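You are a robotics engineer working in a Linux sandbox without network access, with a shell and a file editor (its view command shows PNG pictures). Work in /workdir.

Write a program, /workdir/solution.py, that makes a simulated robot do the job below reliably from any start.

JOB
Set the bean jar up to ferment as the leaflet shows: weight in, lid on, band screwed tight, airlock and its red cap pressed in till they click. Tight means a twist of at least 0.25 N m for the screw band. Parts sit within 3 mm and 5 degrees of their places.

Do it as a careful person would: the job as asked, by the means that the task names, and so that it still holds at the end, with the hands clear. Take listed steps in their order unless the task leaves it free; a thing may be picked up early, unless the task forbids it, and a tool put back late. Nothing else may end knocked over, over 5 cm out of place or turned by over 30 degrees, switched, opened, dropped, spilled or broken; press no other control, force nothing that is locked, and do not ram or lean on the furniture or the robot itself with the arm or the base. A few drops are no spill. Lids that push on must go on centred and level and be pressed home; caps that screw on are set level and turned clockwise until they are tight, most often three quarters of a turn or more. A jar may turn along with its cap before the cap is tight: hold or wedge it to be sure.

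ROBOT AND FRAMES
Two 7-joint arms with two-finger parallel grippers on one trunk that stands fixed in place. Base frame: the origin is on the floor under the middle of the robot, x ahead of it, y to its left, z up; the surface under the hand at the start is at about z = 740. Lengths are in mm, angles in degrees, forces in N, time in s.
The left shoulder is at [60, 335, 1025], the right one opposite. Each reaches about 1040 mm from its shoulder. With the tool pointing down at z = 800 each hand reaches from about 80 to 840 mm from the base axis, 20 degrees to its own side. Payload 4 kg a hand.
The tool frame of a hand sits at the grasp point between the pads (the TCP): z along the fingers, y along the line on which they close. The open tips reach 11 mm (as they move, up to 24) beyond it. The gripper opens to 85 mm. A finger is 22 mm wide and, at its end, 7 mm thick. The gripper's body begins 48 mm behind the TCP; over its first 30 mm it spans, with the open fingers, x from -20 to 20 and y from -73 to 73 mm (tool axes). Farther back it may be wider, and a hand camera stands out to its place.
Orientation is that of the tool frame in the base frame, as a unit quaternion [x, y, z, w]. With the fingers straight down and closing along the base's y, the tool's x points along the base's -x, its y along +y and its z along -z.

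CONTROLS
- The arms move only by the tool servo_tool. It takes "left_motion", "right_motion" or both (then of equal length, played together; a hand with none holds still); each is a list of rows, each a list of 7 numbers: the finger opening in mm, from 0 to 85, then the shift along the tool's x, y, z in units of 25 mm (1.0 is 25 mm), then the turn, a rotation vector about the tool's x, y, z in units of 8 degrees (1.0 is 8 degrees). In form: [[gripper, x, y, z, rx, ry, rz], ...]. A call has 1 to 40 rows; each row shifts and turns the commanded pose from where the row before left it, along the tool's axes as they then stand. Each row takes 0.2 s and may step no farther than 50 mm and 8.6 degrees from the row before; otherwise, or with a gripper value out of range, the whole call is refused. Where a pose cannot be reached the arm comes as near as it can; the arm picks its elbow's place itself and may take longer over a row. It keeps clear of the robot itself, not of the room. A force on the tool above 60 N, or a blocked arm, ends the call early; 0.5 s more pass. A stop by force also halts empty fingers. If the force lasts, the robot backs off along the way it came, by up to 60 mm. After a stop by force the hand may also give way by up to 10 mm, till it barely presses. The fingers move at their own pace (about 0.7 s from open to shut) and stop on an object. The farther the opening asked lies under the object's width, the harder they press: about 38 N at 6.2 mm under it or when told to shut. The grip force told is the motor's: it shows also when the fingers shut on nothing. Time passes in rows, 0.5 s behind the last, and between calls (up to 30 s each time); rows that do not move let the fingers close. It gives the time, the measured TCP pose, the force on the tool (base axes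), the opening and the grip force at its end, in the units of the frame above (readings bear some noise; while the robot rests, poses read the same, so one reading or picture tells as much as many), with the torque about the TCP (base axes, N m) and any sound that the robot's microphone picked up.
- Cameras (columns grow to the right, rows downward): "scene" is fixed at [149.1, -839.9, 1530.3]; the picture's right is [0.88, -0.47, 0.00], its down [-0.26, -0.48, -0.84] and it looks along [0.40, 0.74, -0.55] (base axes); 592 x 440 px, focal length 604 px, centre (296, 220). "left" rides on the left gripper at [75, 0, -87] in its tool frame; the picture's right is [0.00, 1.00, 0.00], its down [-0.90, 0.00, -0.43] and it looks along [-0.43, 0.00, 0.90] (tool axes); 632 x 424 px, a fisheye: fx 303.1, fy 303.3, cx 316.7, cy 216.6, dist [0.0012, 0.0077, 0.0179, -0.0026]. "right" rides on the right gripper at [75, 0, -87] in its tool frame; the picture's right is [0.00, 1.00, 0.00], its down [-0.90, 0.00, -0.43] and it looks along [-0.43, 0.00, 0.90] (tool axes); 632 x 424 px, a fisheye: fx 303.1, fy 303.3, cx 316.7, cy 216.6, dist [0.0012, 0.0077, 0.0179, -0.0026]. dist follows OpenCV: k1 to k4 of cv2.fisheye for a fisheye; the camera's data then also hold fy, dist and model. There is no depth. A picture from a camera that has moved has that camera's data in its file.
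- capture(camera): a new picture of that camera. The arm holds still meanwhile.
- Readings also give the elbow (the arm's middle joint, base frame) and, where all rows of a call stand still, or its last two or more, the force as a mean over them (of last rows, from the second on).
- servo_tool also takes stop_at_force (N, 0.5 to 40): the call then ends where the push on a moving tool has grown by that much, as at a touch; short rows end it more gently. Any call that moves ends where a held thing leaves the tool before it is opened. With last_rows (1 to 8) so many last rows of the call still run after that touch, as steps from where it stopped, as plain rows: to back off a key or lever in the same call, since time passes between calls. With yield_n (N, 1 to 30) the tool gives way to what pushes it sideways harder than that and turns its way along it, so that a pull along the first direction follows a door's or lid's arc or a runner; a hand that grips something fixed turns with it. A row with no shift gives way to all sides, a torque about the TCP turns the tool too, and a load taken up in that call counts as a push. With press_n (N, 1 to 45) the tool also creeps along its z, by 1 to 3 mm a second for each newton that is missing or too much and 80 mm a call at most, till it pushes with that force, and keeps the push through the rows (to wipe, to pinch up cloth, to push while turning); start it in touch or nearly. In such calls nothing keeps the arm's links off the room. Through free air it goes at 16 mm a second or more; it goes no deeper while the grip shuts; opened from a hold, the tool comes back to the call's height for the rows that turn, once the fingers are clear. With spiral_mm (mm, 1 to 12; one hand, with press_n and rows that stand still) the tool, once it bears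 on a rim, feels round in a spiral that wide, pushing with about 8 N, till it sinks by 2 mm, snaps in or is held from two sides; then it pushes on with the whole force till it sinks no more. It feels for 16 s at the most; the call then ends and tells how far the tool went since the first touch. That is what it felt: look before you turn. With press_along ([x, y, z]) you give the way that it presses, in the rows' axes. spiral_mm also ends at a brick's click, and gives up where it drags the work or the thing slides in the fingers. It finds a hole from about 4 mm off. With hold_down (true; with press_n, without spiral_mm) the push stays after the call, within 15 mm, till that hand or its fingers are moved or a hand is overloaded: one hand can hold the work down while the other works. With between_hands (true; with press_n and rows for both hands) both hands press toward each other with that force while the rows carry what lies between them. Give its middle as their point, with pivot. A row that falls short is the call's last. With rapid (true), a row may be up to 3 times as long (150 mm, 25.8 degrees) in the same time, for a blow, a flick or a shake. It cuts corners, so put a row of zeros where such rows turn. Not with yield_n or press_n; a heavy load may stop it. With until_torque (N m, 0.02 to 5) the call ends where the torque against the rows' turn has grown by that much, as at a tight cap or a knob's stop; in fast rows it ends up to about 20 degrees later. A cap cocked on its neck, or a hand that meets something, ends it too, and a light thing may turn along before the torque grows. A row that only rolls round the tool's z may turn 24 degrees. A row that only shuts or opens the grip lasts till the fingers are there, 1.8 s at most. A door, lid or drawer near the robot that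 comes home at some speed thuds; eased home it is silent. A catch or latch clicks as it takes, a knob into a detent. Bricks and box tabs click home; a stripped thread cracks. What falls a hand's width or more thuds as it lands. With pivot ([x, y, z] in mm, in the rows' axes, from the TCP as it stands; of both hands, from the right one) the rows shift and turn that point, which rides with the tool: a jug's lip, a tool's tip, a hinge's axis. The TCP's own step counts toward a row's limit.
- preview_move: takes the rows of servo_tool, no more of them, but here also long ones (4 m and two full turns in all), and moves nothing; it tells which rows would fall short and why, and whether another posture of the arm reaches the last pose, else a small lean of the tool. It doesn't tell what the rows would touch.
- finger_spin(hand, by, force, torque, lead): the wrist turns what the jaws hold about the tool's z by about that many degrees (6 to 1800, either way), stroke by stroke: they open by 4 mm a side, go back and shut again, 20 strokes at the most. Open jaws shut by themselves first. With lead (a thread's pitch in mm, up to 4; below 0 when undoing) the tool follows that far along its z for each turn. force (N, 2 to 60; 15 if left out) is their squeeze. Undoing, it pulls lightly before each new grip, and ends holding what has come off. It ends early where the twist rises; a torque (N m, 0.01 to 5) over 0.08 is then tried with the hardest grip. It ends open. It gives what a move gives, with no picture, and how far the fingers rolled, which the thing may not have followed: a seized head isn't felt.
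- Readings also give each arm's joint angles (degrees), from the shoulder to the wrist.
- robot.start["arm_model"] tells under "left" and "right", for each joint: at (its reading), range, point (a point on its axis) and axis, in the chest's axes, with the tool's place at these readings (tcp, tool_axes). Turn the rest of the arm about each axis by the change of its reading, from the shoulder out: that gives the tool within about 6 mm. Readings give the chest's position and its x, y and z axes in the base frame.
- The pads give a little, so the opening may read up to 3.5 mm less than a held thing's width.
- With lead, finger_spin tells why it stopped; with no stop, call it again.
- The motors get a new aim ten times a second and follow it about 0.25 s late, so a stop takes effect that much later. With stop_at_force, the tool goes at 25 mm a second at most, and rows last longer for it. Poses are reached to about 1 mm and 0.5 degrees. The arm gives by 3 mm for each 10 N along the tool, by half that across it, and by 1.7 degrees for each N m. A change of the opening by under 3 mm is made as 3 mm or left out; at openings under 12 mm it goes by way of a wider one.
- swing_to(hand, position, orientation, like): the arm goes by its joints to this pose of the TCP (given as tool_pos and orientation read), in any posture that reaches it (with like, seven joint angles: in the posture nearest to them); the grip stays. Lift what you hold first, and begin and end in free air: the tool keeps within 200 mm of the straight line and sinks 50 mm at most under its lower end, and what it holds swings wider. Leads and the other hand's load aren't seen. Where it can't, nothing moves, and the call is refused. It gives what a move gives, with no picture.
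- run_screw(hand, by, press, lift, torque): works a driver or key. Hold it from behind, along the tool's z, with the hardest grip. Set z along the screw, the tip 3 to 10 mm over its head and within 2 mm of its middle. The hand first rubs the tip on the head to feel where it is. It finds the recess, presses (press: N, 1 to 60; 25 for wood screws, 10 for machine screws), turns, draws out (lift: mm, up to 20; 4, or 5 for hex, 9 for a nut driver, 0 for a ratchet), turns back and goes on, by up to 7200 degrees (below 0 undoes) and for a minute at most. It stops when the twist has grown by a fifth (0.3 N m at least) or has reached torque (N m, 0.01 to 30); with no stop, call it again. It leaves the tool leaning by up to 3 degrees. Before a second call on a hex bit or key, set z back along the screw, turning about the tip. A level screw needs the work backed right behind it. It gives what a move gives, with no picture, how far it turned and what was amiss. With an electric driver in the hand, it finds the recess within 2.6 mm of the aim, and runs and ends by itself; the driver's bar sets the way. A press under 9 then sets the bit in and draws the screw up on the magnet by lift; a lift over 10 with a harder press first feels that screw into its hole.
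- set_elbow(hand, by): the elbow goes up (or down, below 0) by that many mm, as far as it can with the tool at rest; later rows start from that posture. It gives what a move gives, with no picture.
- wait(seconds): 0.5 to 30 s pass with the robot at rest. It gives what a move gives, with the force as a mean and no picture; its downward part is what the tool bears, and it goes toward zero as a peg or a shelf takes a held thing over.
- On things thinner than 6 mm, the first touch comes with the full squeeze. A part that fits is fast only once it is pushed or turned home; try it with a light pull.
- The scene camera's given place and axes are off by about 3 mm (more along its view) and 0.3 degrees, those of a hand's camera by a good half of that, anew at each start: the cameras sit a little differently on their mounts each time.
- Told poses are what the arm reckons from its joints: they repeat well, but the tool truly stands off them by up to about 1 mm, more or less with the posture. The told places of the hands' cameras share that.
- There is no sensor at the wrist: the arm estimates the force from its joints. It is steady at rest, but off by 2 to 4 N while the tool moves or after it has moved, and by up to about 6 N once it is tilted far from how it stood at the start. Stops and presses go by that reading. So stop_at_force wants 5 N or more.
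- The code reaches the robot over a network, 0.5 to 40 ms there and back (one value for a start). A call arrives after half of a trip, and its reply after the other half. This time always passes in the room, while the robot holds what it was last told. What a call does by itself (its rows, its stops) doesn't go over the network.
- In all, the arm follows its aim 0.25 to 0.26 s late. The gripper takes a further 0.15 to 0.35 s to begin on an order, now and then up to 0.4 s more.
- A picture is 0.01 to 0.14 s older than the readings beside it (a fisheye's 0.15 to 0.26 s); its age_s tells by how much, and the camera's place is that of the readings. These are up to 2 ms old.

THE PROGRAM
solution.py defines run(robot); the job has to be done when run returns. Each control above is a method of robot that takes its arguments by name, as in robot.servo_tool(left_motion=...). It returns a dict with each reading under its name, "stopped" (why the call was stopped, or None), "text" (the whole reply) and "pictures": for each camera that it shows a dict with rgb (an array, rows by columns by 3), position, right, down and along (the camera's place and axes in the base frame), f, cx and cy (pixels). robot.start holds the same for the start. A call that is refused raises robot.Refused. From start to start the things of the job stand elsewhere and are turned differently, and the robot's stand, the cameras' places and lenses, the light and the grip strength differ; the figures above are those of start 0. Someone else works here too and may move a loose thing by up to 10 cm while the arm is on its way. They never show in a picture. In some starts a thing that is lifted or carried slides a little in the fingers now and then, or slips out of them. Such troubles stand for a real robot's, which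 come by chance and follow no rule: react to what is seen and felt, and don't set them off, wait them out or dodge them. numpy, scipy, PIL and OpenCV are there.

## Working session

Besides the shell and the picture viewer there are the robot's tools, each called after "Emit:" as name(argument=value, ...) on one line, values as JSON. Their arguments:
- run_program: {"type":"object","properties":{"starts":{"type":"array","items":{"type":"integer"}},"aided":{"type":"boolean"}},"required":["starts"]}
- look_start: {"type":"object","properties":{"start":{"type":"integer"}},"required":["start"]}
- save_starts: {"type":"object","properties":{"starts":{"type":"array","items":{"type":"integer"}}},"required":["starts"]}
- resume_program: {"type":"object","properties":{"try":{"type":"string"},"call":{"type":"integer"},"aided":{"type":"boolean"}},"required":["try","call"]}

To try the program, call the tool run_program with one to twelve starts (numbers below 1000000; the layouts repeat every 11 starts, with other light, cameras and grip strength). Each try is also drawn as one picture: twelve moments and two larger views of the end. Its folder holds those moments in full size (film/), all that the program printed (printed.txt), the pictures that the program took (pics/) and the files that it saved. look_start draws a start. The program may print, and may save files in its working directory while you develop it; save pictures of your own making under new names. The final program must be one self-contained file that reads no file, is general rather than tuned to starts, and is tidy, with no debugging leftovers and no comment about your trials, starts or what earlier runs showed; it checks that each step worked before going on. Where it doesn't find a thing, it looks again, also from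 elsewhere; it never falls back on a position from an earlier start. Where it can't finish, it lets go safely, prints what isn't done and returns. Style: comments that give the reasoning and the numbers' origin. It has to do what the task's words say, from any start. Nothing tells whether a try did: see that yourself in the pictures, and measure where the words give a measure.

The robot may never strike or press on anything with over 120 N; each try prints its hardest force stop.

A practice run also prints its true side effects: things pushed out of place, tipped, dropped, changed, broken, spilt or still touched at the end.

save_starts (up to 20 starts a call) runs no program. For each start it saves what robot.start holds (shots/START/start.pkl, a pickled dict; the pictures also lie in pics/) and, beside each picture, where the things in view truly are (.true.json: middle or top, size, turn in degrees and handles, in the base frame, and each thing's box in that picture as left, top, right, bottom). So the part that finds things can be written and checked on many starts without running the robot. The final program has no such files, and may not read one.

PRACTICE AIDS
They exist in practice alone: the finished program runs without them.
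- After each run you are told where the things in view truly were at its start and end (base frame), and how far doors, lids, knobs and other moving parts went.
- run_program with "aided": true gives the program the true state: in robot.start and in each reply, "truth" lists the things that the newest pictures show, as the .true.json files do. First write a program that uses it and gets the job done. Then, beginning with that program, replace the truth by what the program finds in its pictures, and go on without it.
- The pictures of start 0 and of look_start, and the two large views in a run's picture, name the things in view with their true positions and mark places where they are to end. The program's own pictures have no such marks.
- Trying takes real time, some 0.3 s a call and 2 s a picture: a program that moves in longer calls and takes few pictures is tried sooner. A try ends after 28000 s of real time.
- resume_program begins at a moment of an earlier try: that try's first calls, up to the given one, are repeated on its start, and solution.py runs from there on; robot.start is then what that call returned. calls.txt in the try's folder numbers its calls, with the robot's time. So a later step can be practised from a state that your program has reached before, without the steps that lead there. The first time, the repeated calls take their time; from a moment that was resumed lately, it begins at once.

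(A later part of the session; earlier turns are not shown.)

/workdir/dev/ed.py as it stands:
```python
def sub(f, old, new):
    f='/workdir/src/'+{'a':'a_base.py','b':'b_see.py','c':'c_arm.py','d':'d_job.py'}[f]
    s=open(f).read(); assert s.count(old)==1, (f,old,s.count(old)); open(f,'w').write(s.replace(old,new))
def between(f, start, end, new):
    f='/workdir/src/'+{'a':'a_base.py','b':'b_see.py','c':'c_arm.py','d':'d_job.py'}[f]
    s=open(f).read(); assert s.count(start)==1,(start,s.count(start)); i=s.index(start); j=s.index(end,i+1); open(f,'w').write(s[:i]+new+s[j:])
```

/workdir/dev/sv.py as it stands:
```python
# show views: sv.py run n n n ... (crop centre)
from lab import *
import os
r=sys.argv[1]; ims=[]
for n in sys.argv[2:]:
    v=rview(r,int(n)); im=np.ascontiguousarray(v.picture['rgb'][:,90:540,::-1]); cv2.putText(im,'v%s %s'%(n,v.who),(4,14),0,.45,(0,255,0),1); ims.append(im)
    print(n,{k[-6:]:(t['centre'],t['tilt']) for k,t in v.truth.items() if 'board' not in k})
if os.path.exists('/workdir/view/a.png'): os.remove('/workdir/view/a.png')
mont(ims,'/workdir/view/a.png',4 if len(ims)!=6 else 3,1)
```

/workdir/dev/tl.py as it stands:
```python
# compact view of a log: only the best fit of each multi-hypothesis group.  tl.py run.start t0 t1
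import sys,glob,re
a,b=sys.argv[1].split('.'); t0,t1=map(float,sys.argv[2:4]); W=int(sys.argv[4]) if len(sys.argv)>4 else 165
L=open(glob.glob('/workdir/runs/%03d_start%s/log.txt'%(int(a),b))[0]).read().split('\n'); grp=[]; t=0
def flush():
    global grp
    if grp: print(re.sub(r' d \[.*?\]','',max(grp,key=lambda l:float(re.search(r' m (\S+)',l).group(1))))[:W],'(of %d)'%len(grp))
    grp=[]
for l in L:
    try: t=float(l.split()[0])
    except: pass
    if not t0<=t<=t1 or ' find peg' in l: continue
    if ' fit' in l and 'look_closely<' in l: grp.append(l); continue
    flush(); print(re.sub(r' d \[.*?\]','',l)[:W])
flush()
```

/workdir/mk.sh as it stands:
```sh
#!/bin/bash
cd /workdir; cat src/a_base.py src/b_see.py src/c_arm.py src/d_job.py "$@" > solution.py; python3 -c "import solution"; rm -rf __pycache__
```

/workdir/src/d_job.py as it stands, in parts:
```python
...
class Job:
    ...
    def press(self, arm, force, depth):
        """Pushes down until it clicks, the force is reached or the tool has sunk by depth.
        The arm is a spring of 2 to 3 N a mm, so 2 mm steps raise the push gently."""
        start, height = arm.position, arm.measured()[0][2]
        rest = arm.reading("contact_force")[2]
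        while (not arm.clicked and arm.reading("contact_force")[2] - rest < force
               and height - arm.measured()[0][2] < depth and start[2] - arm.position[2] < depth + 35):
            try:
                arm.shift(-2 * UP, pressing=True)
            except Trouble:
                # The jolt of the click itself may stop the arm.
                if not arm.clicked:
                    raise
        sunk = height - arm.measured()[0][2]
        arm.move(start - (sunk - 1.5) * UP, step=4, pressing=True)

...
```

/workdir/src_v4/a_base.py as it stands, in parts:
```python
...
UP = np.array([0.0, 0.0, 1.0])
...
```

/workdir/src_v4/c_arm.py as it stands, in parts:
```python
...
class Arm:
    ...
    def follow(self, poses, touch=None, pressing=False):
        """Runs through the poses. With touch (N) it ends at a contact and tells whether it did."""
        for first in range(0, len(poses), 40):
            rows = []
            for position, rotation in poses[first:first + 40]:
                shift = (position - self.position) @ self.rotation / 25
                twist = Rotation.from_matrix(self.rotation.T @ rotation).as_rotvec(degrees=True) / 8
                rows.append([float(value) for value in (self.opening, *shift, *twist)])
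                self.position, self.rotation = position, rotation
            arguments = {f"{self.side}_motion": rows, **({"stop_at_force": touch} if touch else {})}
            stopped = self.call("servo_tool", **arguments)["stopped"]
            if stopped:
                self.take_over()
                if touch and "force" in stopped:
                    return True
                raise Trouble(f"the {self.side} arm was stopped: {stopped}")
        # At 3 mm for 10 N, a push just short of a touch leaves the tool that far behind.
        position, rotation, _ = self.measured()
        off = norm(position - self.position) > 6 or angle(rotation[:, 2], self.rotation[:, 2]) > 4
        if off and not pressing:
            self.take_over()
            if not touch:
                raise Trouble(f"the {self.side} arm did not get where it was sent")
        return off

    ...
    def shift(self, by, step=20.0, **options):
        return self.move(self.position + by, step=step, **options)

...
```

Emit:
run_program(starts=[62,68,57,55], aided=true)

```text
start 62: the program ran to its end; ended at 594 s after 391 calls; force stops 0; side effects: none; picture: runs/040_start62/film.png
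truly, at the start (base frame, mm): bean jar middle [711.0, 39.0, 807.0], turned -110.0 degrees; pickle weight middle [845.0, 106.0, 758.0], turned -99.0 degrees; vented lid middle [707.0, 261.0, 759.0], turned 72.0 degrees; screw band middle [655.0, 170.0, 757.0], turned -171.0 degrees; airlock middle [706.0, -254.0, 764.0], turned 56.0 degrees; airlock cap middle [625.0, -151.0, 753.0], turned -80.0 degrees
truly, at the end (base frame, mm): bean jar middle [712.0, 39.0, 807.0], turned -111.0 degrees; pickle weight middle [711.0, 39.0, 855.0], turned -8.0 degrees; vented lid middle [711.0, 39.0, 880.0], turned 14.0 degrees; screw band middle [712.0, 39.0, 871.0], turned 2.0 degrees; airlock middle [711.0, 39.0, 920.0], turned -106.0 degrees; airlock cap middle [712.0, 39.0, 964.0], turned -80.0 degrees; pale green board middle [727.0, 203.0, 744.0], turned -86.0 degrees; pale green peg board middle [746.0, -190.0, 754.0], turned -90.0 degrees
DONE provoke cocked [4.0 -0.3 0.0]
 239.5 #171 TROUBLE aim<put_on: the lid no longer lies level in its place
Done: the jar is set up to ferment.
END t 594 calls 391 pics 84

start 68: the program ran to its end; ended at 590 s after 395 calls; force stops 0; side effects: none; picture: runs/040_start68/film.png
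truly, at the start (base frame, mm): bean jar middle [729.0, -91.0, 807.0], turned -74.0 degrees; pickle weight middle [770.0, 90.0, 761.0], turned -16.0 degrees; vented lid middle [627.0, 19.0, 756.0], turned -161.0 degrees; screw band middle [669.0, 142.0, 757.0], turned 18.0 degrees; airlock middle [743.0, -195.0, 764.0], turned -109.0 degrees; airlock cap middle [708.0, -350.0, 755.0], turned 172.0 degrees; pale green board middle [746.0, 110.0, 744.0], turned -90.0 degrees
truly, at the end (base frame, mm): bean jar middle [730.0, -89.0, 807.0], turned -73.0 degrees; pickle weight middle [730.0, -89.0, 855.0], turned -15.0 degrees; vented lid middle [730.0, -89.0, 880.0], turned 125.0 degrees; screw band middle [730.0, -89.0, 871.0], turned -162.0 degrees; airlock middle [730.0, -89.0, 921.0], turned -116.0 degrees; airlock cap middle [730.0, -89.0, 964.0], turned 170.0 degrees; pale green peg board middle [730.0, -272.0, 754.0], turned -94.0 degrees; pale green board middle [746.0, 110.0, 744.0], turned -90.0 degrees
DONE provoke cocked [-6.4 -2.0 0.0]
 207.7 #149 TROUBLE aim<put_on: the lid no longer lies level in its place
Done: the jar is set up to ferment.
END t 590 calls 395 pics 86

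start 57: the program ran to its end; ended at 629 s after 419 calls; force stops 0; side effects: none; picture: runs/040_start57/film.png
truly, at the start (base frame, mm): bean jar middle [729.0, -91.0, 807.0], turned -74.0 degrees; pickle weight middle [770.0, 90.0, 761.0], turned -16.0 degrees; vented lid middle [627.0, 19.0, 756.0], turned -161.0 degrees; screw band middle [669.0, 142.0, 757.0], turned 18.0 degrees; airlock middle [743.0, -195.0, 764.0], turned -109.0 degrees; airlock cap middle [708.0, -350.0, 755.0], turned 172.0 degrees; pale green board middle [746.0, 110.0, 744.0], turned -90.0 degrees
truly, at the end (base frame, mm): bean jar middle [728.0, -89.0, 807.0], turned -74.0 degrees; pickle weight middle [729.0, -90.0, 855.0], turned -14.0 degrees; vented lid middle [728.0, -89.0, 880.0], turned 142.0 degrees; screw band middle [728.0, -89.0, 871.0], turned -163.0 degrees; airlock middle [728.0, -89.0, 920.0], turned -110.0 degrees; airlock cap middle [728.0, -89.0, 964.0], turned 171.0 degrees; pale green peg board middle [730.0, -272.0, 754.0], turned -94.0 degrees; pale green board middle [746.0, 110.0, 744.0], turned -90.0 degrees
DONE provoke cocked [1.4 -6.1 0.0]
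 216.6 #152 TROUBLE aim<put_on: the lid no longer lies level in its place
Done: the jar is set up to ferment.
END t 629 calls 419 pics 87

start 55: the program ran to its end; ended at 674 s after 465 calls; force stops 0; side effects: none; picture: runs/040_start55/film.png
truly, at the start (base frame, mm): bean jar middle [660.0, -24.0, 807.0], turned -70.0 degrees; pickle weight middle [619.0, 216.0, 761.0], turned -174.0 degrees; vented lid middle [674.0, 282.0, 759.0], turned 83.0 degrees; screw band middle [584.0, 119.0, 755.0], turned -170.0 degrees; airlock middle [653.0, -143.0, 764.0], turned -107.0 degrees; airlock cap middle [732.0, -229.0, 755.0], turned -171.0 degrees
truly, at the end (base frame, mm): bean jar middle [659.0, -24.0, 807.0], turned -66.0 degrees; pickle weight middle [660.0, -24.0, 855.0], turned -179.0 degrees; vented lid middle [659.0, -23.0, 880.0], turned 84.0 degrees; screw band middle [659.0, -24.0, 871.0], turned -30.0 degrees; airlock middle [659.0, -23.0, 920.0], turned -161.0 degrees; airlock cap middle [659.0, -23.0, 964.0], turned 163.0 degrees; pale green peg board middle [685.0, -196.0, 754.0], turned -95.0 degrees; pale green board middle [698.0, 182.0, 744.0], turned -99.0 degrees
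  57.3 #33 TROUBLE move_jar<hold_jar: the right arm did not get where it was sent
DONE provoke cocked [1.2 -4.4 0.0]
 230.8 #164 TROUBLE aim<put_on: the lid no longer lies level in its place
 525.2 #352 TROUBLE travel<hover: the red cap slipped out of the fingers
Done: the jar is set up to ferment.
END t 674 calls 465 pics 94
```

```bash
cd /workdir && python3 dev/tl.py 40.55 0 100 190 | head -50; sed -n 28,40p runs/040_start55/calls.txt | cut -c1-260; grep -l "did not get where" runs/03[3-9]*/log.txt | head
```

```text
  13.6   find weight  survey<manage s 1.03 c [622.5 217.5 761.0] 
  13.6   find lid     survey<manage s 1.05 c [675.0 285.0 759.5] 
  13.6   find ew band survey<manage s 1.11 c [585.0 120.0 757.0] 
  13.6   find airlock survey<manage s 0.95 c [655.0 -145.0 763.6] 
  13.6   find red cap survey<manage s 1.05 c [732.5 -227.5 755.5] 
  26.1   fit0 jar     sight_jar<find_jar v[2, 3] s 0.69 m 100 c [660.5 -23.4 807.7] tilt 0.1 err [0.5 0.6 0.7]
  41.5   fit1 jar     sight_jar<take_jar v[4] s 0.77 m 102 c [660.5 -23.8 807.6] tilt 0.1 err [0.5 0.2 0.6]
  44.5   fit2 jar     sight_jar<take_jar v[5] s 0.72 m 104 c [660.4 -24.0 807.6] tilt 0.1 err [0.4 -0.0 0.6]
  47.0   fit3 jar     sight_jar<take_jar v[6] s 0.70 m 97 c [661.0 -24.0 807.9] tilt 0.1 err [1.0 0.0 0.9]
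  49.5   fit4 jar     sight_jar<take_jar v[7] s 0.72 m 116 c [660.6 -24.5 807.6] tilt 0.1 err [0.6 -0.5 0.6]
  57.3 #33 TROUBLE move_jar<hold_jar: the right arm did not get where it was sent
  59.0   fit5 jar     set_jar_down<release_jar v[8] s 0.50 m 7 c [485.4 -35.2 824.3] tilt 8.9 err [-2.6 2.8 13.3] tt 8
  78.5   fit6 jar     sight_jar<find_jar v[9, 10] s 0.81 m 152 c [492.9 -39.3 807.7] tilt 0.1 err [-0.1 0.7 0.7]
  93.0   fit7 jar     sight_jar<take_jar v[11] s 0.70 m 72 c [492.7 -40.3 807.4] tilt 0.1 err [-0.3 -0.3 0.4]
  96.8   fit8 jar     sight_jar<take_jar v[12] s 0.79 m 109 c [492.9 -40.4 807.5] tilt 0.0 err [-0.1 -0.4 0.5]
  99.3   fit9 jar     sight_jar<take_jar v[13] s 0.78 m 124 c [492.8 -40.4 807.5] tilt 0.1 err [-0.2 -0.4 0.5]
28 49.5 s wait
29 49.6 s capture
30 51.0 s servo_tool
31 53.0 s servo_tool
32 54.1 s servo_tool
33 57.3 s servo_tool
34 58.0 s servo_tool
35 59.0 s wait
36 59.0 s capture
37 60.1 s servo_tool
38 61.2 s servo_tool
39 62.5 s servo_tool
40 63.8 s servo_tool
runs/033_start46/log.txt
runs/035_start55/log.txt
runs/039_start70/log.txt
```

```bash
cd /workdir && grep -B3 -A3 "did not get where" runs/035_start55/log.txt runs/039_start70/log.txt | cut -c1-230; ls runs/040_start55; cd dev; python3 sv.py 40.55 7 8 9
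```

```text
runs/035_start55/log.txt- 540.4   fit92 ew band sight_jar<take_jar v[79] s 0.73 m 125 c [479.5 -42.9 871.7] d [-0.1 -0.2 0.2] tilt 0.1 err [0.5 0.1 0.7]
runs/035_start55/log.txt- 542.8   fit93 ew band sight_jar<take_jar v[80] s 0.79 m 148 c [479.7 -43.2 871.6] d [0.1 -0.4 0.1] tilt 0.1 err [0.7 -0.2 0.6]
runs/035_start55/log.txt- 551.3   fit94 ew band set_jar_down<release_jar v[81] s 0.77 m 134 c [660.2 -25.5 882.1] d [-0.6 -1.4 -2.7] tilt 3.1 err [0.2 -0.5 0.1] tt 2
runs/035_start55/log.txt: 570.7 #404 TROUBLE travel<close_views: the right arm did not get where it was sent
runs/035_start55/log.txt: 575.0 #410 TROUBLE travel<close_views: the right arm did not get where it was sent
runs/035_start55/log.txt: 577.1 #413 TROUBLE travel<close_views: the right arm did not get where it was sent
runs/035_start55/log.txt: 579.3 #416 TROUBLE travel<close_views: the right arm did not get where it was sent
runs/035_start55/log.txt: 582.4 #418 TROUBLE travel<park: the right arm did not get where it was sent
runs/035_start55/log.txt: 585.3 #422 TROUBLE travel<park: the right arm did not get where it was sent
runs/035_start55/log.txt: 588.1 #426 TROUBLE travel<park: the right arm did not get where it was sent
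runs/035_start55/log.txt: 591.0 #430 TROUBLE travel<park: the right arm did not get where it was sent
runs/035_start55/log.txt-Not done: put the jar back, draw the hands back.
runs/035_start55/log.txt-END t 591 calls 430 pics 84
--
runs/039_start70/log.txt- 164.6   grasp screw band pos [727.0 124.7 771.0] cam az -20 lean 0 askew 0 width 62 (0.1 s)
runs/039_start70/log.txt- 169.3   fit33 ew band grasp<pick_up v[31] s 0.77 m 77 c [727.1 124.9 756.5] d [0.1 0.2 -0.5] tilt 0.1 err [0.1 -0.1 -0.5]
runs/039_start70/log.txt- 172.2 #131 TROUBLE grasp<pick_up: the fingers met something on their way to the screw band
runs/039_start70/log.txt: 176.1 #134 TROUBLE travel<close_views: the left arm did not get where it was sent
runs/039_start70/log.txt- 181.6   find peg     look_closely<locate s 0.66 c [707.0 172.2 758.0] 
runs/039_start70/log.txt- 181.6   find ew band match<look_closely s 0.94 c [709.5 187.2 757.0] err [-1.5 -0.8 0.0]
runs/039_start70/log.txt- 181.6   find airlock match<look_closely s 0.66 c [844.5 84.7 763.6] err [134.5 363.7 -0.4]
calls.txt
film
film.png
fits.pkl
log.txt
pics
printed.txt
solution.py
v000.pkl
v001.pkl
v002.pkl
v003.pkl
v004.pkl
v005.pkl
v006.pkl
v007.pkl
v008.pkl
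v009.pkl
v010.pkl
v011.pkl
v012.pkl
v013.pkl
v014.pkl
v015.pkl
v016.pkl
v017.pkl
v018.pkl
v019.pkl
v020.pkl
v021.pkl
v022.pkl
v023.pkl
v024.pkl
v025.pkl
v026.pkl
v027.pkl
v028.pkl
v029.pkl
v030.pkl
v031.pkl
v032.pkl
v033.pkl
v034.pkl
v035.pkl
v036.pkl
v037.pkl
v038.pkl
v039.pkl
v040.pkl
v041.pkl
v042.pkl
v043.pkl
v044.pkl
v045.pkl
v046.pkl
v047.pkl
v048.pkl
v049.pkl
v050.pkl
v051.pkl
v052.pkl
v053.pkl
v054.pkl
v055.pkl
v056.pkl
v057.pkl
v058.pkl
v059.pkl
v060.pkl
v061.pkl
v062.pkl
v063.pkl
v064.pkl
v065.pkl
v066.pkl
v067.pkl
v068.pkl
v069.pkl
v070.pkl
v071.pkl
v072.pkl
v073.pkl
v074.pkl
v075.pkl
v076.pkl
v077.pkl
v078.pkl
v079.pkl
v080.pkl
v081.pkl
v082.pkl
v083.pkl
v084.pkl
v085.pkl
v086.pkl
v087.pkl
v088.pkl
v089.pkl
v090.pkl
v091.pkl
v092.pkl
v093.pkl
7 {'an jar': ([660.0, -24.0, 807.0], 0), 'weight': ([619.0, 216.0, 761.0], 0), 'ed lid': ([674.0, 282.0, 759.0], 0), 'w band': ([584.0, 119.0, 755.0], 13), 'irlock': ([653.0, -143.0, 764.0], 90), 'ck cap': ([732.0, -229.0, 755.0], 0), 'eaflet': ([959.0, 61.0, 873.0], 0)}
8 {'an jar': ([488.0, -38.0, 811.0], 8), 'weight': ([619.0, 216.0, 761.0], 0), 'ed lid': ([674.0, 282.0, 759.0], 0), 'w band': ([584.0, 119.0, 755.0], 13), 'irlock': ([653.0, -143.0, 764.0], 90), 'ck cap': ([732.0, -229.0, 755.0], 0)}
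9 {'an jar': ([493.0, -40.0, 807.0], 0), 'weight': ([619.0, 216.0, 761.0], 0), 'ed lid': ([674.0, 282.0, 759.0], 0), 'w band': ([584.0, 119.0, 755.0], 13), 'irlock': ([653.0, -143.0, 764.0], 90), 'ck cap': ([732.0, -229.0, 755.0], 0)}
```

View /workdir/view/a.png

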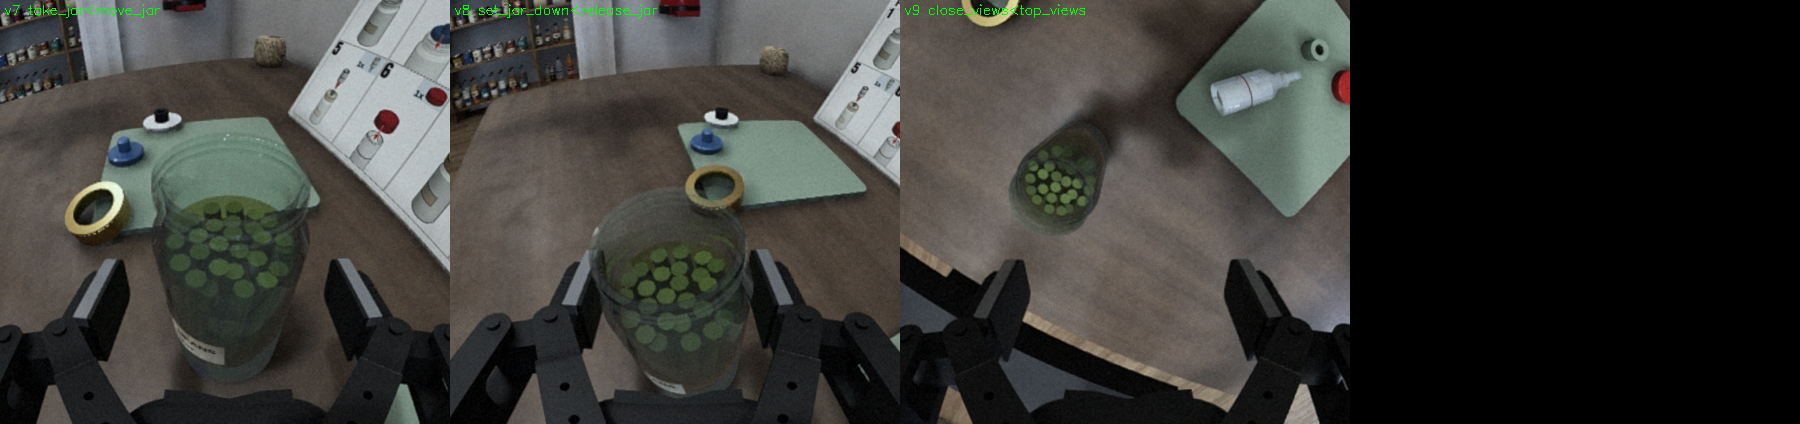

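```bash
cd /workdir && cp -r src src_v5 && ./mk.sh dev/hook.py
```

```text
(no output)
```

Emit:
run_program(starts=[73,74,75,76,77,78,79,80,81,82,83,84], aided=true)

```text
start 73: the program ran to its end; ended at 536 s after 346 calls; force stops 0; side effects: none; picture: runs/041_start73/film.png
truly, at the start (base frame, mm): bean jar middle [711.0, 39.0, 807.0], turned -110.0 degrees; pickle weight middle [845.0, 106.0, 758.0], turned -99.0 degrees; vented lid middle [707.0, 261.0, 759.0], turned 72.0 degrees; screw band middle [655.0, 170.0, 757.0], turned -171.0 degrees; airlock middle [706.0, -254.0, 764.0], turned 56.0 degrees; airlock cap middle [625.0, -151.0, 753.0], turned -80.0 degrees; pale green peg board middle [746.0, -190.0, 754.0], turned -90.0 degrees
truly, at the end (base frame, mm): bean jar middle [711.0, 40.0, 807.0], turned -109.0 degrees; pickle weight middle [712.0, 40.0, 855.0], turned 161.0 degrees; vented lid middle [711.0, 41.0, 880.0], turned 54.0 degrees; screw band middle [711.0, 40.0, 871.0], turned -10.0 degrees; airlock middle [711.0, 41.0, 921.0], turned -107.0 degrees; airlock cap middle [711.0, 41.0, 964.0], turned -79.0 degrees; pale green board middle [727.0, 203.0, 744.0], turned -86.0 degrees; pale green peg board middle [746.0, -190.0, 754.0], turned -90.0 degrees
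  97.1 #67 TROUBLE grasp<pick_up: the weight is no longer where it was
Done: the jar is set up to ferment.
END t 536 calls 346 pics 76

start 74: the program ran to its end; ended at 513 s after 339 calls; force stops 0; side effects: none; picture: runs/041_start74/film.png
truly, at the start (base frame, mm): bean jar middle [677.0, -79.0, 807.0], turned -83.0 degrees; pickle weight middle [707.0, 84.0, 761.0], turned 102.0 degrees; vented lid middle [784.0, 209.0, 759.0], turned 65.0 degrees; screw band middle [583.0, 75.0, 755.0], turned -46.0 degrees; airlock middle [651.0, -363.0, 764.0], turned -16.0 degrees; airlock cap middle [713.0, -303.0, 755.0], turned -138.0 degrees; pale green board middle [698.0, 146.0, 744.0], turned -91.0 degrees; pale green peg board middle [689.0, -265.0, 754.0], turned -96.0 degrees
truly, at the end (base frame, mm): bean jar middle [677.0, -78.0, 807.0], turned -82.0 degrees; pickle weight middle [677.0, -78.0, 855.0], turned 102.0 degrees; vented lid middle [676.0, -78.0, 880.0], turned 56.0 degrees; screw band middle [677.0, -78.0, 871.0], turned 109.0 degrees; airlock middle [677.0, -78.0, 920.0], turned -98.0 degrees; airlock cap middle [677.0, -78.0, 964.0], turned -138.0 degrees; pale green peg board middle [689.0, -265.0, 754.0], turned -96.0 degrees; pale green board middle [698.0, 146.0, 744.0], turned -91.0 degrees
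Done: the jar is set up to ferment.
END t 513 calls 339 pics 68

start 75: the program ran to its end; ended at 501 s after 326 calls; force stops 0; side effects: none; picture: runs/041_start75/film.png
truly, at the start (base frame, mm): bean jar middle [690.0, -15.0, 807.0], turned -83.0 degrees; pickle weight middle [703.0, 149.0, 761.0], turned -20.0 degrees; vented lid middle [732.0, 269.0, 759.0], turned 105.0 degrees; screw band middle [604.0, 129.0, 757.0], turned -35.0 degrees; airlock middle [575.0, -248.0, 764.0], turned 36.0 degrees; airlock cap middle [662.0, -167.0, 755.0], turned -97.0 degrees; pale green board middle [664.0, 196.0, 744.0], turned -78.0 degrees
truly, at the end (base frame, mm): bean jar middle [691.0, -15.0, 807.0], turned -83.0 degrees; pickle weight middle [690.0, -15.0, 855.0], turned -25.0 degrees; vented lid middle [691.0, -15.0, 880.0], turned 91.0 degrees; screw band middle [691.0, -15.0, 871.0], turned 143.0 degrees; airlock middle [691.0, -15.0, 921.0], turned -104.0 degrees; airlock cap middle [691.0, -15.0, 964.0], turned -121.0 degrees; pale green board middle [664.0, 196.0, 744.0], turned -78.0 degrees; pale green peg board middle [681.0, -251.0, 754.0], turned -97.0 degrees
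Done: the jar is set up to ferment.
END t 501 calls 326 pics 67

start 76: the program ran to its end; ended at 668 s after 444 calls; force stops 0; side effects: none; picture: runs/041_start76/film.png
truly, at the start (base frame, mm): bean jar middle [723.0, -169.0, 807.0], turned -66.0 degrees; pickle weight middle [623.0, 40.0, 758.0], turned 5.0 degrees; vented lid middle [740.0, 145.0, 759.0], turned -100.0 degrees; screw band middle [765.0, -12.0, 757.0], turned -171.0 degrees; airlock middle [716.0, -359.0, 764.0], turned 43.0 degrees; airlock cap middle [695.0, -267.0, 755.0], turned -155.0 degrees
truly, at the end (base frame, mm): bean jar middle [712.0, -165.0, 807.0], turned -64.0 degrees; pickle weight middle [712.0, -164.0, 855.0], turned -118.0 degrees; vented lid middle [712.0, -164.0, 880.0], turned -100.0 degrees; screw band middle [712.0, -165.0, 871.0], turned -94.0 degrees; airlock middle [713.0, -164.0, 920.0], turned -109.0 degrees; airlock cap middle [713.0, -164.0, 964.0], turned -165.0 degrees; pale green peg board middle [743.0, -339.0, 754.0], turned -89.0 degrees
 111.4 #73 TROUBLE travel<hover: the weight slipped out of the fingers
 173.8 #113 TROUBLE grasp<pick_up: the weight slipped out of the fingers
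Done: the jar is set up to ferment.
END t 668 calls 444 pics 90

start 77: the program ran to its end; ended at 526 s after 349 calls; force stops 0; side effects: none; picture: runs/041_start77/film.png
truly, at the start (base frame, mm): bean jar middle [660.0, -24.0, 807.0], turned -70.0 degrees; pickle weight middle [619.0, 216.0, 761.0], turned -174.0 degrees; vented lid middle [674.0, 282.0, 759.0], turned 83.0 degrees; screw band middle [584.0, 119.0, 755.0], turned -170.0 degrees; airlock middle [653.0, -143.0, 764.0], turned -107.0 degrees; airlock cap middle [732.0, -229.0, 755.0], turned -171.0 degrees; pale green peg board middle [685.0, -196.0, 754.0], turned -95.0 degrees; pale green board middle [698.0, 182.0, 744.0], turned -99.0 degrees
truly, at the end (base frame, mm): bean jar middle [659.0, -22.0, 807.0], turned -65.0 degrees; pickle weight middle [659.0, -23.0, 855.0], turned 179.0 degrees; vented lid middle [659.0, -22.0, 880.0], turned 73.0 degrees; screw band middle [659.0, -22.0, 871.0], turned -31.0 degrees; airlock middle [659.0, -22.0, 920.0], turned -95.0 degrees; airlock cap middle [659.0, -21.0, 964.0], turned 152.0 degrees; pale green peg board middle [685.0, -196.0, 754.0], turned -95.0 degrees; pale green board middle [698.0, 182.0, 744.0], turned -99.0 degrees
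 311.4 #191 TROUBLE travel<travel: the airlock slipped out of the fingers
 406.7 #258 TROUBLE press<click_in: the right arm was stopped: stopped in row 4 (right hand): the held thing left the tool; the commanded pose is now 
Done: the jar is set up to ferment.
END t 526 calls 349 pics 72

start 78: the program ran to its end; ended at 489 s after 318 calls; force stops 0; side effects: none; picture: runs/041_start78/film.png
truly, at the start (base frame, mm): bean jar middle [657.0, -66.0, 807.0], turned -110.0 degrees; pickle weight middle [725.0, 83.0, 761.0], turned -40.0 degrees; vented lid middle [785.0, 191.0, 759.0], turned 16.0 degrees; screw band middle [577.0, 122.0, 757.0], turned 121.0 degrees; airlock middle [648.0, -342.0, 764.0], turned 165.0 degrees; airlock cap middle [740.0, -255.0, 755.0], turned 86.0 degrees; pale green board middle [689.0, 114.0, 744.0], turned -93.0 degrees; pale green peg board middle [654.0, -258.0, 754.0], turned -102.0 degrees
truly, at the end (base frame, mm): bean jar middle [657.0, -65.0, 807.0], turned -111.0 degrees; pickle weight middle [657.0, -66.0, 855.0], turned -40.0 degrees; vented lid middle [657.0, -65.0, 880.0], turned 3.0 degrees; screw band middle [657.0, -65.0, 871.0], turned -84.0 degrees; airlock middle [657.0, -65.0, 920.0], turned -99.0 degrees; airlock cap middle [657.0, -65.0, 964.0], turned 75.0 degrees; pale green peg board middle [654.0, -258.0, 754.0], turned -102.0 degrees; pale green board middle [689.0, 114.0, 744.0], turned -93.0 degrees
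Done: the jar is set up to ferment.
END t 489 calls 318 pics 67

start 79: the program ran to its end; ended at 544 s after 375 calls; force stops 0; side effects: none; picture: runs/041_start79/film.png
truly, at the start (base frame, mm): bean jar middle [729.0, -91.0, 807.0], turned -74.0 degrees; pickle weight middle [770.0, 90.0, 761.0], turned -16.0 degrees; vented lid middle [627.0, 19.0, 756.0], turned -161.0 degrees; screw band middle [669.0, 142.0, 757.0], turned 18.0 degrees; airlock middle [743.0, -195.0, 764.0], turned -109.0 degrees; airlock cap middle [708.0, -350.0, 755.0], turned 172.0 degrees; pale green peg board middle [730.0, -272.0, 754.0], turned -94.0 degrees
truly, at the end (base frame, mm): bean jar middle [728.0, -91.0, 807.0], turned -73.0 degrees; pickle weight middle [729.0, -91.0, 855.0], turned -8.0 degrees; vented lid middle [728.0, -91.0, 880.0], turned 137.0 degrees; screw band middle [728.0, -91.0, 871.0], turned -165.0 degrees; airlock middle [728.0, -91.0, 920.0], turned -103.0 degrees; airlock cap middle [728.0, -91.0, 964.0], turned 169.0 degrees; pale green peg board middle [730.0, -272.0, 754.0], turned -94.0 degrees; pale green board middle [746.0, 110.0, 744.0], turned -90.0 degrees
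Done: the jar is set up to ferment.
END t 544 calls 375 pics 76

start 80: the program ran to its end; ended at 492 s after 328 calls; force stops 0; side effects: none; picture: runs/041_start80/film.png
truly, at the start (base frame, mm): bean jar middle [675.0, -85.0, 807.0], turned -100.0 degrees; pickle weight middle [702.0, 56.0, 761.0], turned -118.0 degrees; vented lid middle [761.0, 174.0, 759.0], turned -16.0 degrees; screw band middle [581.0, 15.0, 755.0], turned -164.0 degrees; airlock middle [677.0, -331.0, 764.0], turned 150.0 degrees; airlock cap middle [600.0, -197.0, 755.0], turned 26.0 degrees; pale green peg board middle [647.0, -282.0, 754.0], turned -97.0 degrees
truly, at the end (base frame, mm): bean jar middle [676.0, -83.0, 807.0], turned -100.0 degrees; pickle weight middle [676.0, -84.0, 855.0], turned -119.0 degrees; vented lid middle [675.0, -83.0, 880.0], turned -22.0 degrees; screw band middle [676.0, -83.0, 871.0], turned -39.0 degrees; airlock middle [675.0, -83.0, 920.0], turned -110.0 degrees; airlock cap middle [675.0, -83.0, 964.0], turned 16.0 degrees; pale green peg board middle [647.0, -282.0, 754.0], turned -97.0 degrees; pale green board middle [697.0, 91.0, 744.0], turned -92.0 degrees
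Done: the jar is set up to ferment.
END t 492 calls 328 pics 67

start 81: the program ran to its end; ended at 570 s after 390 calls; force stops 0; side effects: none; picture: runs/041_start81/film.png
truly, at the start (base frame, mm): bean jar middle [661.0, -13.0, 807.0], turned -105.0 degrees; pickle weight middle [766.0, 251.0, 761.0], turned 171.0 degrees; vented lid middle [582.0, 176.0, 759.0], turned 99.0 degrees; screw band middle [727.0, 125.0, 757.0], turned 172.0 degrees; airlock middle [711.0, -279.0, 764.0], turned 137.0 degrees; airlock cap middle [794.0, -138.0, 752.0], turned -126.0 degrees; pale green board middle [680.0, 164.0, 744.0], turned -79.0 degrees
truly, at the end (base frame, mm): bean jar middle [661.0, -12.0, 807.0], turned -105.0 degrees; pickle weight middle [660.0, -12.0, 855.0], turned 162.0 degrees; vented lid middle [661.0, -12.0, 880.0], turned 99.0 degrees; screw band middle [661.0, -12.0, 871.0], turned -14.0 degrees; airlock middle [661.0, -12.0, 921.0], turned -109.0 degrees; airlock cap middle [661.0, -12.0, 964.0], turned 113.0 degrees; pale green peg board middle [676.0, -230.0, 754.0], turned -96.0 degrees; pale green board middle [680.0, 164.0, 744.0], turned -79.0 degrees
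 422.8 #281 TROUBLE press<click_in: the right arm was stopped: stopped in row 6 (right hand): the held thing left the tool; the commanded pose is now 
Done: the jar is set up to ferment.
END t 570 calls 390 pics 80

start 82: the program ran to its end; ended at 573 s after 385 calls; force stops 0; side effects: none; picture: runs/041_start82/film.png
truly, at the start (base frame, mm): bean jar middle [710.0, -114.0, 807.0], turned -80.0 degrees; pickle weight middle [864.0, 28.0, 759.0], turned -165.0 degrees; vented lid middle [710.0, 179.0, 759.0], turned 178.0 degrees; screw band middle [682.0, 24.0, 757.0], turned -164.0 degrees; airlock middle [711.0, -376.0, 764.0], turned 42.0 degrees; airlock cap middle [781.0, -325.0, 755.0], turned 180.0 degrees; pale green board middle [746.0, 110.0, 744.0], turned -90.0 degrees
truly, at the end (base frame, mm): bean jar middle [709.0, -116.0, 807.0], turned -82.0 degrees; pickle weight middle [709.0, -116.0, 855.0], turned -106.0 degrees; vented lid middle [709.0, -116.0, 880.0], turned 164.0 degrees; screw band middle [709.0, -116.0, 871.0], turned 18.0 degrees; airlock middle [709.0, -116.0, 920.0], turned -122.0 degrees; airlock cap middle [709.0, -116.0, 964.0], turned 178.0 degrees; pale green peg board middle [742.0, -282.0, 754.0], turned -89.0 degrees; pale green board middle [746.0, 110.0, 744.0], turned -90.0 degrees
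Done: the jar is set up to ferment.
END t 573 calls 385 pics 76

start 83: the program ran to its end; ended at 505 s after 332 calls; force stops 0; side effects: none; picture: runs/041_start83/film.png
truly, at the start (base frame, mm): bean jar middle [660.0, -59.0, 807.0], turned -81.0 degrees; pickle weight middle [616.0, 89.0, 761.0], turned -116.0 degrees; vented lid middle [758.0, 255.0, 759.0], turned 121.0 degrees; screw band middle [604.0, 188.0, 757.0], turned -15.0 degrees; airlock middle [646.0, -342.0, 764.0], turned 5.0 degrees; airlock cap middle [607.0, -228.0, 755.0], turned 135.0 degrees; pale green board middle [689.0, 171.0, 744.0], turned -93.0 degrees; pale green peg board middle [696.0, -240.0, 754.0], turned -90.0 degrees
truly, at the end (base frame, mm): bean jar middle [659.0, -57.0, 807.0], turned -81.0 degrees; pickle weight middle [659.0, -58.0, 855.0], turned -117.0 degrees; vented lid middle [659.0, -57.0, 880.0], turned 111.0 degrees; screw band middle [659.0, -57.0, 871.0], turned 159.0 degrees; airlock middle [659.0, -57.0, 920.0], turned -99.0 degrees; airlock cap middle [659.0, -57.0, 964.0], turned 155.0 degrees; pale green peg board middle [696.0, -240.0, 754.0], turned -90.0 degrees; pale green board middle [689.0, 171.0, 744.0], turned -93.0 degrees
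 384.8 #243 TROUBLE press<click_in: the right arm was stopped: stopped in row 6 (right hand): the held thing left the tool; the commanded pose is now 
Done: the jar is set up to ferment.
END t 504 calls 332 pics 67

start 84: the program ran to its end; ended at 544 s after 346 calls; force stops 0; side effects: none; picture: runs/041_start84/film.png
truly, at the start (base frame, mm): bean jar middle [711.0, 39.0, 807.0], turned -110.0 degrees; pickle weight middle [845.0, 107.0, 758.0], turned -99.0 degrees; vented lid middle [707.0, 261.0, 759.0], turned 72.0 degrees; screw band middle [655.0, 170.0, 757.0], turned -171.0 degrees; airlock middle [706.0, -253.0, 764.0], turned 56.0 degrees; airlock cap middle [625.0, -151.0, 753.0], turned -80.0 degrees; pale green board middle [727.0, 203.0, 744.0], turned -86.0 degrees
truly, at the end (base frame, mm): bean jar middle [712.0, 40.0, 807.0], turned -111.0 degrees; pickle weight middle [713.0, 39.0, 855.0], turned -16.0 degrees; vented lid middle [713.0, 40.0, 880.0], turned 60.0 degrees; screw band middle [712.0, 40.0, 871.0], turned 4.0 degrees; airlock middle [713.0, 40.0, 920.0], turned -111.0 degrees; airlock cap middle [713.0, 40.0, 964.0], turned -80.0 degrees; pale green board middle [727.0, 203.0, 744.0], turned -86.0 degrees; pale green peg board middle [746.0, -190.0, 754.0], turned -90.0 degrees
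Done: the jar is set up to ferment.
END t 544 calls 346 pics 72
```

```bash
cd /workdir && for s in 77 81 83; do echo == $s; grep -B9 -A12 "TROUBLE press" runs/041_start$s/log.txt | cut -c1-215; done
```

```text
== 77
       press [477.9 -43.7 995.1] [-1.9 -0.2 12.9]
       press [477.8 -43.3 995.2] [-1.7 -0.6 15.8]
       press [477.9 -44.2 995.4] [-1.7 -0.3 17.7]
       press [478.0 -43.7 995.3] [-2.2 -3.2 22.6]
       press [478.8 -43.3 994.6] [-0.9 0.3 22.3]
       press [478.7 -43.0 994.5] [-1.5 -0.7 25.6]
 405.4 #257 r servo_tool press<click_in pos [478.6 -43.4 991.0] F [-4.0 -2.5 23.9] w 20.7 J [12, 34, -39, 77, 22, 76, -52] |  | snap 
       press [478.6 -43.4 991.0] [-4.0 -2.5 23.9]
 406.7 #258 r servo_tool press<click_in pos [477.1 -44.7 992.2] F [0.1 0.5 -0.3] w 20.0 J [12, 34, -39, 77, 21, 76, -51] | stopped in row 4 (right hand): the held thing left the tool; |  
 406.7 #258 TROUBLE press<click_in: the right arm was stopped: stopped in row 4 (right hand): the held thing left the tool; the commanded pose is now the measured one
 415.6   find ew band matches<find_jar s 0.69 c [477.9 -43.8 871.5] err [-0.1 0.2 0.5]
 415.6   fit67 ew band sight_jar<find_jar v[53, 54] s 0.52 m 7 c [477.9 -43.6 871.6] d [-0.0 0.3 0.1] tilt 0.0 err [-0.1 0.4 0.6]
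 415.6   fit68 airlock check_seat<stack v[53, 54] s 0.56 m 72 c [477.7 -42.4 920.9] d [-0.2 1.2 0.4] tilt 1.4 err [-0.3 -0.4 -0.1] tt 1
 422.3   find peg     look_closely<locate s 1.19 c [727.5 -170.0 758.0] 
 422.3   fit69 red cap look_closely<locate v[55, 56] s 1.00 m 128 c [731.8 -229.3 755.7] d [4.3 -1.8 0.2] tilt 0.4 err [-0.2 -0.3 0.7]
 422.3   grasp red cap pos [731.8 -229.3 774.3] cam az 40 lean 0 askew 0 width 38 (0.2 s)
 427.3   fit70 red cap grasp<pick_up v[57] s 1.00 m 68 c [731.6 -229.1 755.7] d [-0.2 0.2 0.2] tilt 0.0 err [-0.4 -0.1 0.7]
 431.1   fit71 red cap grasp<pick_up v[58] s 0.98 m 83 c [731.8 -229.3 755.7] d [0.0 -0.0 0.2] tilt 0.1 err [-0.2 -0.3 0.7]
 435.4   fit72 red cap lies_straight<pick_up v[59] s 1.00 m 50 c [731.5 -229.3 810.7] d [-0.2 0.0 -0.0] tilt 0.0 err [0.5 -0.3 0.7]
 435.4   fit73 red cap lies_straight<pick_up v[59] s 1.00 m 50 c [731.4 -229.4 810.6] d [-0.3 -0.0 -0.1] tilt 0.2 err [0.4 -0.4 0.6]
 435.4   fit74 red cap lies_straight<pick_up v[59] s 1.00 m 50 c [731.4 -229.4 810.5] d [-0.3 -0.0 -0.1] tilt 0.2 err [0.4 -0.4 0.5]
 446.4   fit75 red cap lies_straight<hover v[60] s 1.00 m 65 c [403.0 -42.6 996.9] d [-0.1 0.2 0.2] tilt 0.2 err [-0.0 0.4 -0.1]
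== 81
       press [480.4 -38.4 995.1] [-2.0 -1.1 20.1]
       press [480.8 -38.2 995.0] [-2.2 -1.3 22.9]
       press [481.2 -37.9 994.7] [-2.5 -1.6 25.9]
       press [481.0 -38.0 994.5] [-2.4 -2.1 28.1]
       press [481.1 -37.9 994.5] [-3.2 -3.1 31.4]
       press [481.3 -37.7 994.5] [-3.5 -3.6 34.6]
 421.3 #280 r servo_tool press<click_in pos [480.6 -38.0 990.8] F [-3.1 -3.0 32.7] w 20.0 J [14, 35, -38, 76, 22, 76, -52] |  | snap 
       press [480.6 -38.0 990.8] [-3.1 -3.0 32.7]
 422.8 #281 r servo_tool press<click_in pos [479.8 -38.8 991.7] F [-1.2 1.1 1.4] w 22.4 J [14, 35, -38, 75, 21, 77, -51] | stopped in row 6 (right hand): the held thing left the tool; |  
 422.8 #281 TROUBLE press<click_in: the right arm was stopped: stopped in row 6 (right hand): the held thing left the tool; the commanded pose is now the measured one
 432.4   find ew band matches<find_jar s 0.72 c [479.6 -38.7 871.5] err [-1.4 0.3 0.5]
 432.4   fit89 ew band sight_jar<find_jar v[56, 57] s 0.66 m 49 c [480.2 -38.8 871.7] d [0.6 -0.1 0.2] tilt 0.0 err [-0.8 0.2 0.7]
 432.4   fit90 airlock check_seat<stack v[56, 57] s 0.62 m 99 c [480.5 -38.0 921.2] d [0.3 0.8 0.7] tilt 1.7 err [-0.5 -0.0 0.2] tt 1
 439.3   find peg     look_closely<locate s 1.11 c [720.0 -205.0 758.0] 
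 439.3   fit91 red cap look_closely<locate v[58, 59] s 0.93 m 84 c [793.0 -137.8 752.0] d [-4.5 -0.3 -3.5] tilt 11.7 err [-1.0 0.2 0.0] tt 15
 439.3   grasp red cap pos [791.4 -137.4 773.6] cam az 40 lean 8 askew 18 width 38 (0.1 s)
 445.0   fit92 red cap grasp<pick_up v[60] s 0.98 m 29 c [793.1 -137.2 752.1] d [0.1 0.5 0.1] tilt 11.7 err [-0.9 0.8 0.1] tt 15
 448.8   fit93 red cap grasp<pick_up v[61] s 0.76 m 35 c [793.0 -137.6 752.2] d [-0.1 0.2 0.2] tilt 12.1 err [-1.0 0.4 0.2] tt 15
 453.0   fit94 red cap lies_straight<pick_up v[62] s 0.83 m 29 c [786.6 -139.3 807.3] d [-0.2 0.2 0.0] tilt 12.4 err [-0.4 0.7 0.3] tt 15
 453.0   fit95 red cap lies_straight<pick_up v[62] s 0.89 m 32 c [786.8 -139.3 807.5] d [-0.1 0.2 0.2] tilt 13.6 err [-0.2 0.7 0.5] tt 15
 453.0   fit96 red cap lies_straight<pick_up v[62] s 0.91 m 26 c [787.4 -138.7 808.6] d [0.6 0.8 1.3] tilt 17.7 err [0.4 1.3 1.6] tt 15
 471.2   fit97 red cap look_closely<locate v[63, 64] s 0.82 m 111 c [499.0 -259.2 747.6] d [-2.8 -1.8 -7.9] tilt 0.8 err [0.0 0.8 0.6]
== 83
       press [481.7 -38.4 994.6] [0.1 -2.2 23.7]
       press [482.3 -37.9 994.5] [-0.7 -2.7 26.0]
       press [482.2 -37.9 994.2] [-0.5 -2.6 28.1]
       press [482.1 -38.6 994.1] [-1.4 -3.2 30.1]
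       press [482.1 -38.6 994.1] [-1.6 -3.0 33.6]
       press [482.2 -38.5 994.0] [-1.9 -3.2 36.0]
 383.1 #242 r servo_tool press<click_in pos [482.1 -38.5 990.4] F [-2.7 -3.9 33.6] w 19.9 J [13, 35, -38, 76, 22, 76, -52] |  | snap 
       press [482.1 -38.5 990.4] [-2.7 -3.9 33.6]
 384.8 #243 r servo_tool press<click_in pos [480.7 -39.3 991.2] F [0.6 1.2 -0.6] w 22.1 J [13, 35, -38, 75, 22, 77, -51] | stopped in row 6 (right hand): the held thing left the tool; |  
 384.8 #243 TROUBLE press<click_in: the right arm was stopped: stopped in row 6 (right hand): the held thing left the tool; the commanded pose is now the measured one
 393.8   find ew band matches<find_jar s 0.72 c [480.5 -39.3 871.5] err [-1.5 0.7 0.5]
 393.8   fit61 ew band sight_jar<find_jar v[48, 49] s 0.66 m 51 c [480.3 -39.0 871.4] d [-0.2 0.3 -0.1] tilt 0.0 err [-1.7 1.0 0.4]
 393.8   fit62 airlock check_seat<stack v[48, 49] s 0.72 m 113 c [480.1 -37.9 920.4] d [-0.3 1.2 -0.1] tilt 1.8 err [-0.9 0.1 -0.6] tt 1
 400.4   fit63 red cap look_closely<locate v[50, 51] s 0.98 m 136 c [606.3 -227.2 755.5] d [3.8 0.3 0.0] tilt 0.8 err [-0.7 0.8 0.5]
 400.4   grasp red cap pos [606.3 -227.2 774.3] cam az -20 lean 0 askew 0 width 38 (0.2 s)
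 405.4   fit64 red cap grasp<pick_up v[52] s 1.00 m 68 c [606.7 -227.8 755.6] d [0.3 -0.6 0.1] tilt 0.0 err [-0.3 0.2 0.6]
 409.3   fit65 red cap grasp<pick_up v[53] s 0.85 m 68 c [606.4 -227.9 755.3] d [0.1 -0.7 -0.2] tilt 0.0 err [-0.6 0.1 0.3]
 413.5   fit66 red cap lies_straight<pick_up v[54] s 0.81 m 45 c [606.4 -226.5 810.2] d [-0.3 0.2 0.2] tilt 0.2 err [-0.6 0.5 0.2]
 413.5   fit67 red cap lies_straight<pick_up v[54] s 0.77 m 39 c [606.4 -226.5 810.3] d [-0.3 0.2 0.4] tilt 0.7 err [-0.6 0.5 0.3]
 413.5   fit68 red cap lies_straight<pick_up v[54] s 0.78 m 38 c [606.4 -226.6 810.4] d [-0.3 0.2 0.5] tilt 0.9 err [-0.6 0.4 0.4]
 422.6   fit69 red cap lies_straight<hover v[55] s 1.00 m 65 c [405.6 -38.3 996.6] d [-0.1 0.1 -0.1] tilt 0.3 err [-0.4 -0.3 -0.4] tt 1
 422.6   fit70 red cap lies_straight<hover v[55] s 1.00 m 64 c [405.6 -38.3 996.7] d [-0.1 0.1 0.0] tilt 1.0 err [-0.4 -0.3 -0.3] tt 1
```

```bash
cd /workdir/dev && cat > e15.py <<'E'
from ed import *
sub('c','''                if touch and "force" in stopped:
                    return True
''','''                # The jolt of a click may stop the arm, and so may easing off the part afterwards.
                if (touch and "force" in stopped) or (pressing and self.clicked):
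                    return True
''')
sub('c','''        """Runs through the poses. With touch (N) it ends at a contact and tells whether it did."""''',
'''        """Runs through the poses. With touch (N) it ends at a contact and tells whether it did.
        A hand that is pressing on something is not expected to arrive."""''')
sub('d','''            try:
                arm.shift(-2 * UP, pressing=True)
            except Trouble:
                # The jolt of the click itself may stop the arm.
                if not arm.clicked:
                    raise
''','''            arm.shift(-2 * UP, pressing=True)
''')
E
python3 e15.py; cd ..; awk 'length>120' src/*.py; ./mk.sh dev/hook.py; python3 dev/st.py 41 2>&1 | tail -30
```

```text
weight [1, 1, 1, 1, 1, 1, 1, 1, 1, 1, 1, 1]
lid [1, 1, 1, 1, 1, 1, 1, 1, 1, 1, 1, 1]
screw band [1, 1, 1, 1, 1, 1, 1, 1, 1, 1, 1, 1]
airlock [1, 1, 1, 2, 1, 2, 1, 1, 5, 2, 1, 1]
red cap [1, 2, 1, 1, 1, 1, 1, 1, 1, 1, 1, 1]
```

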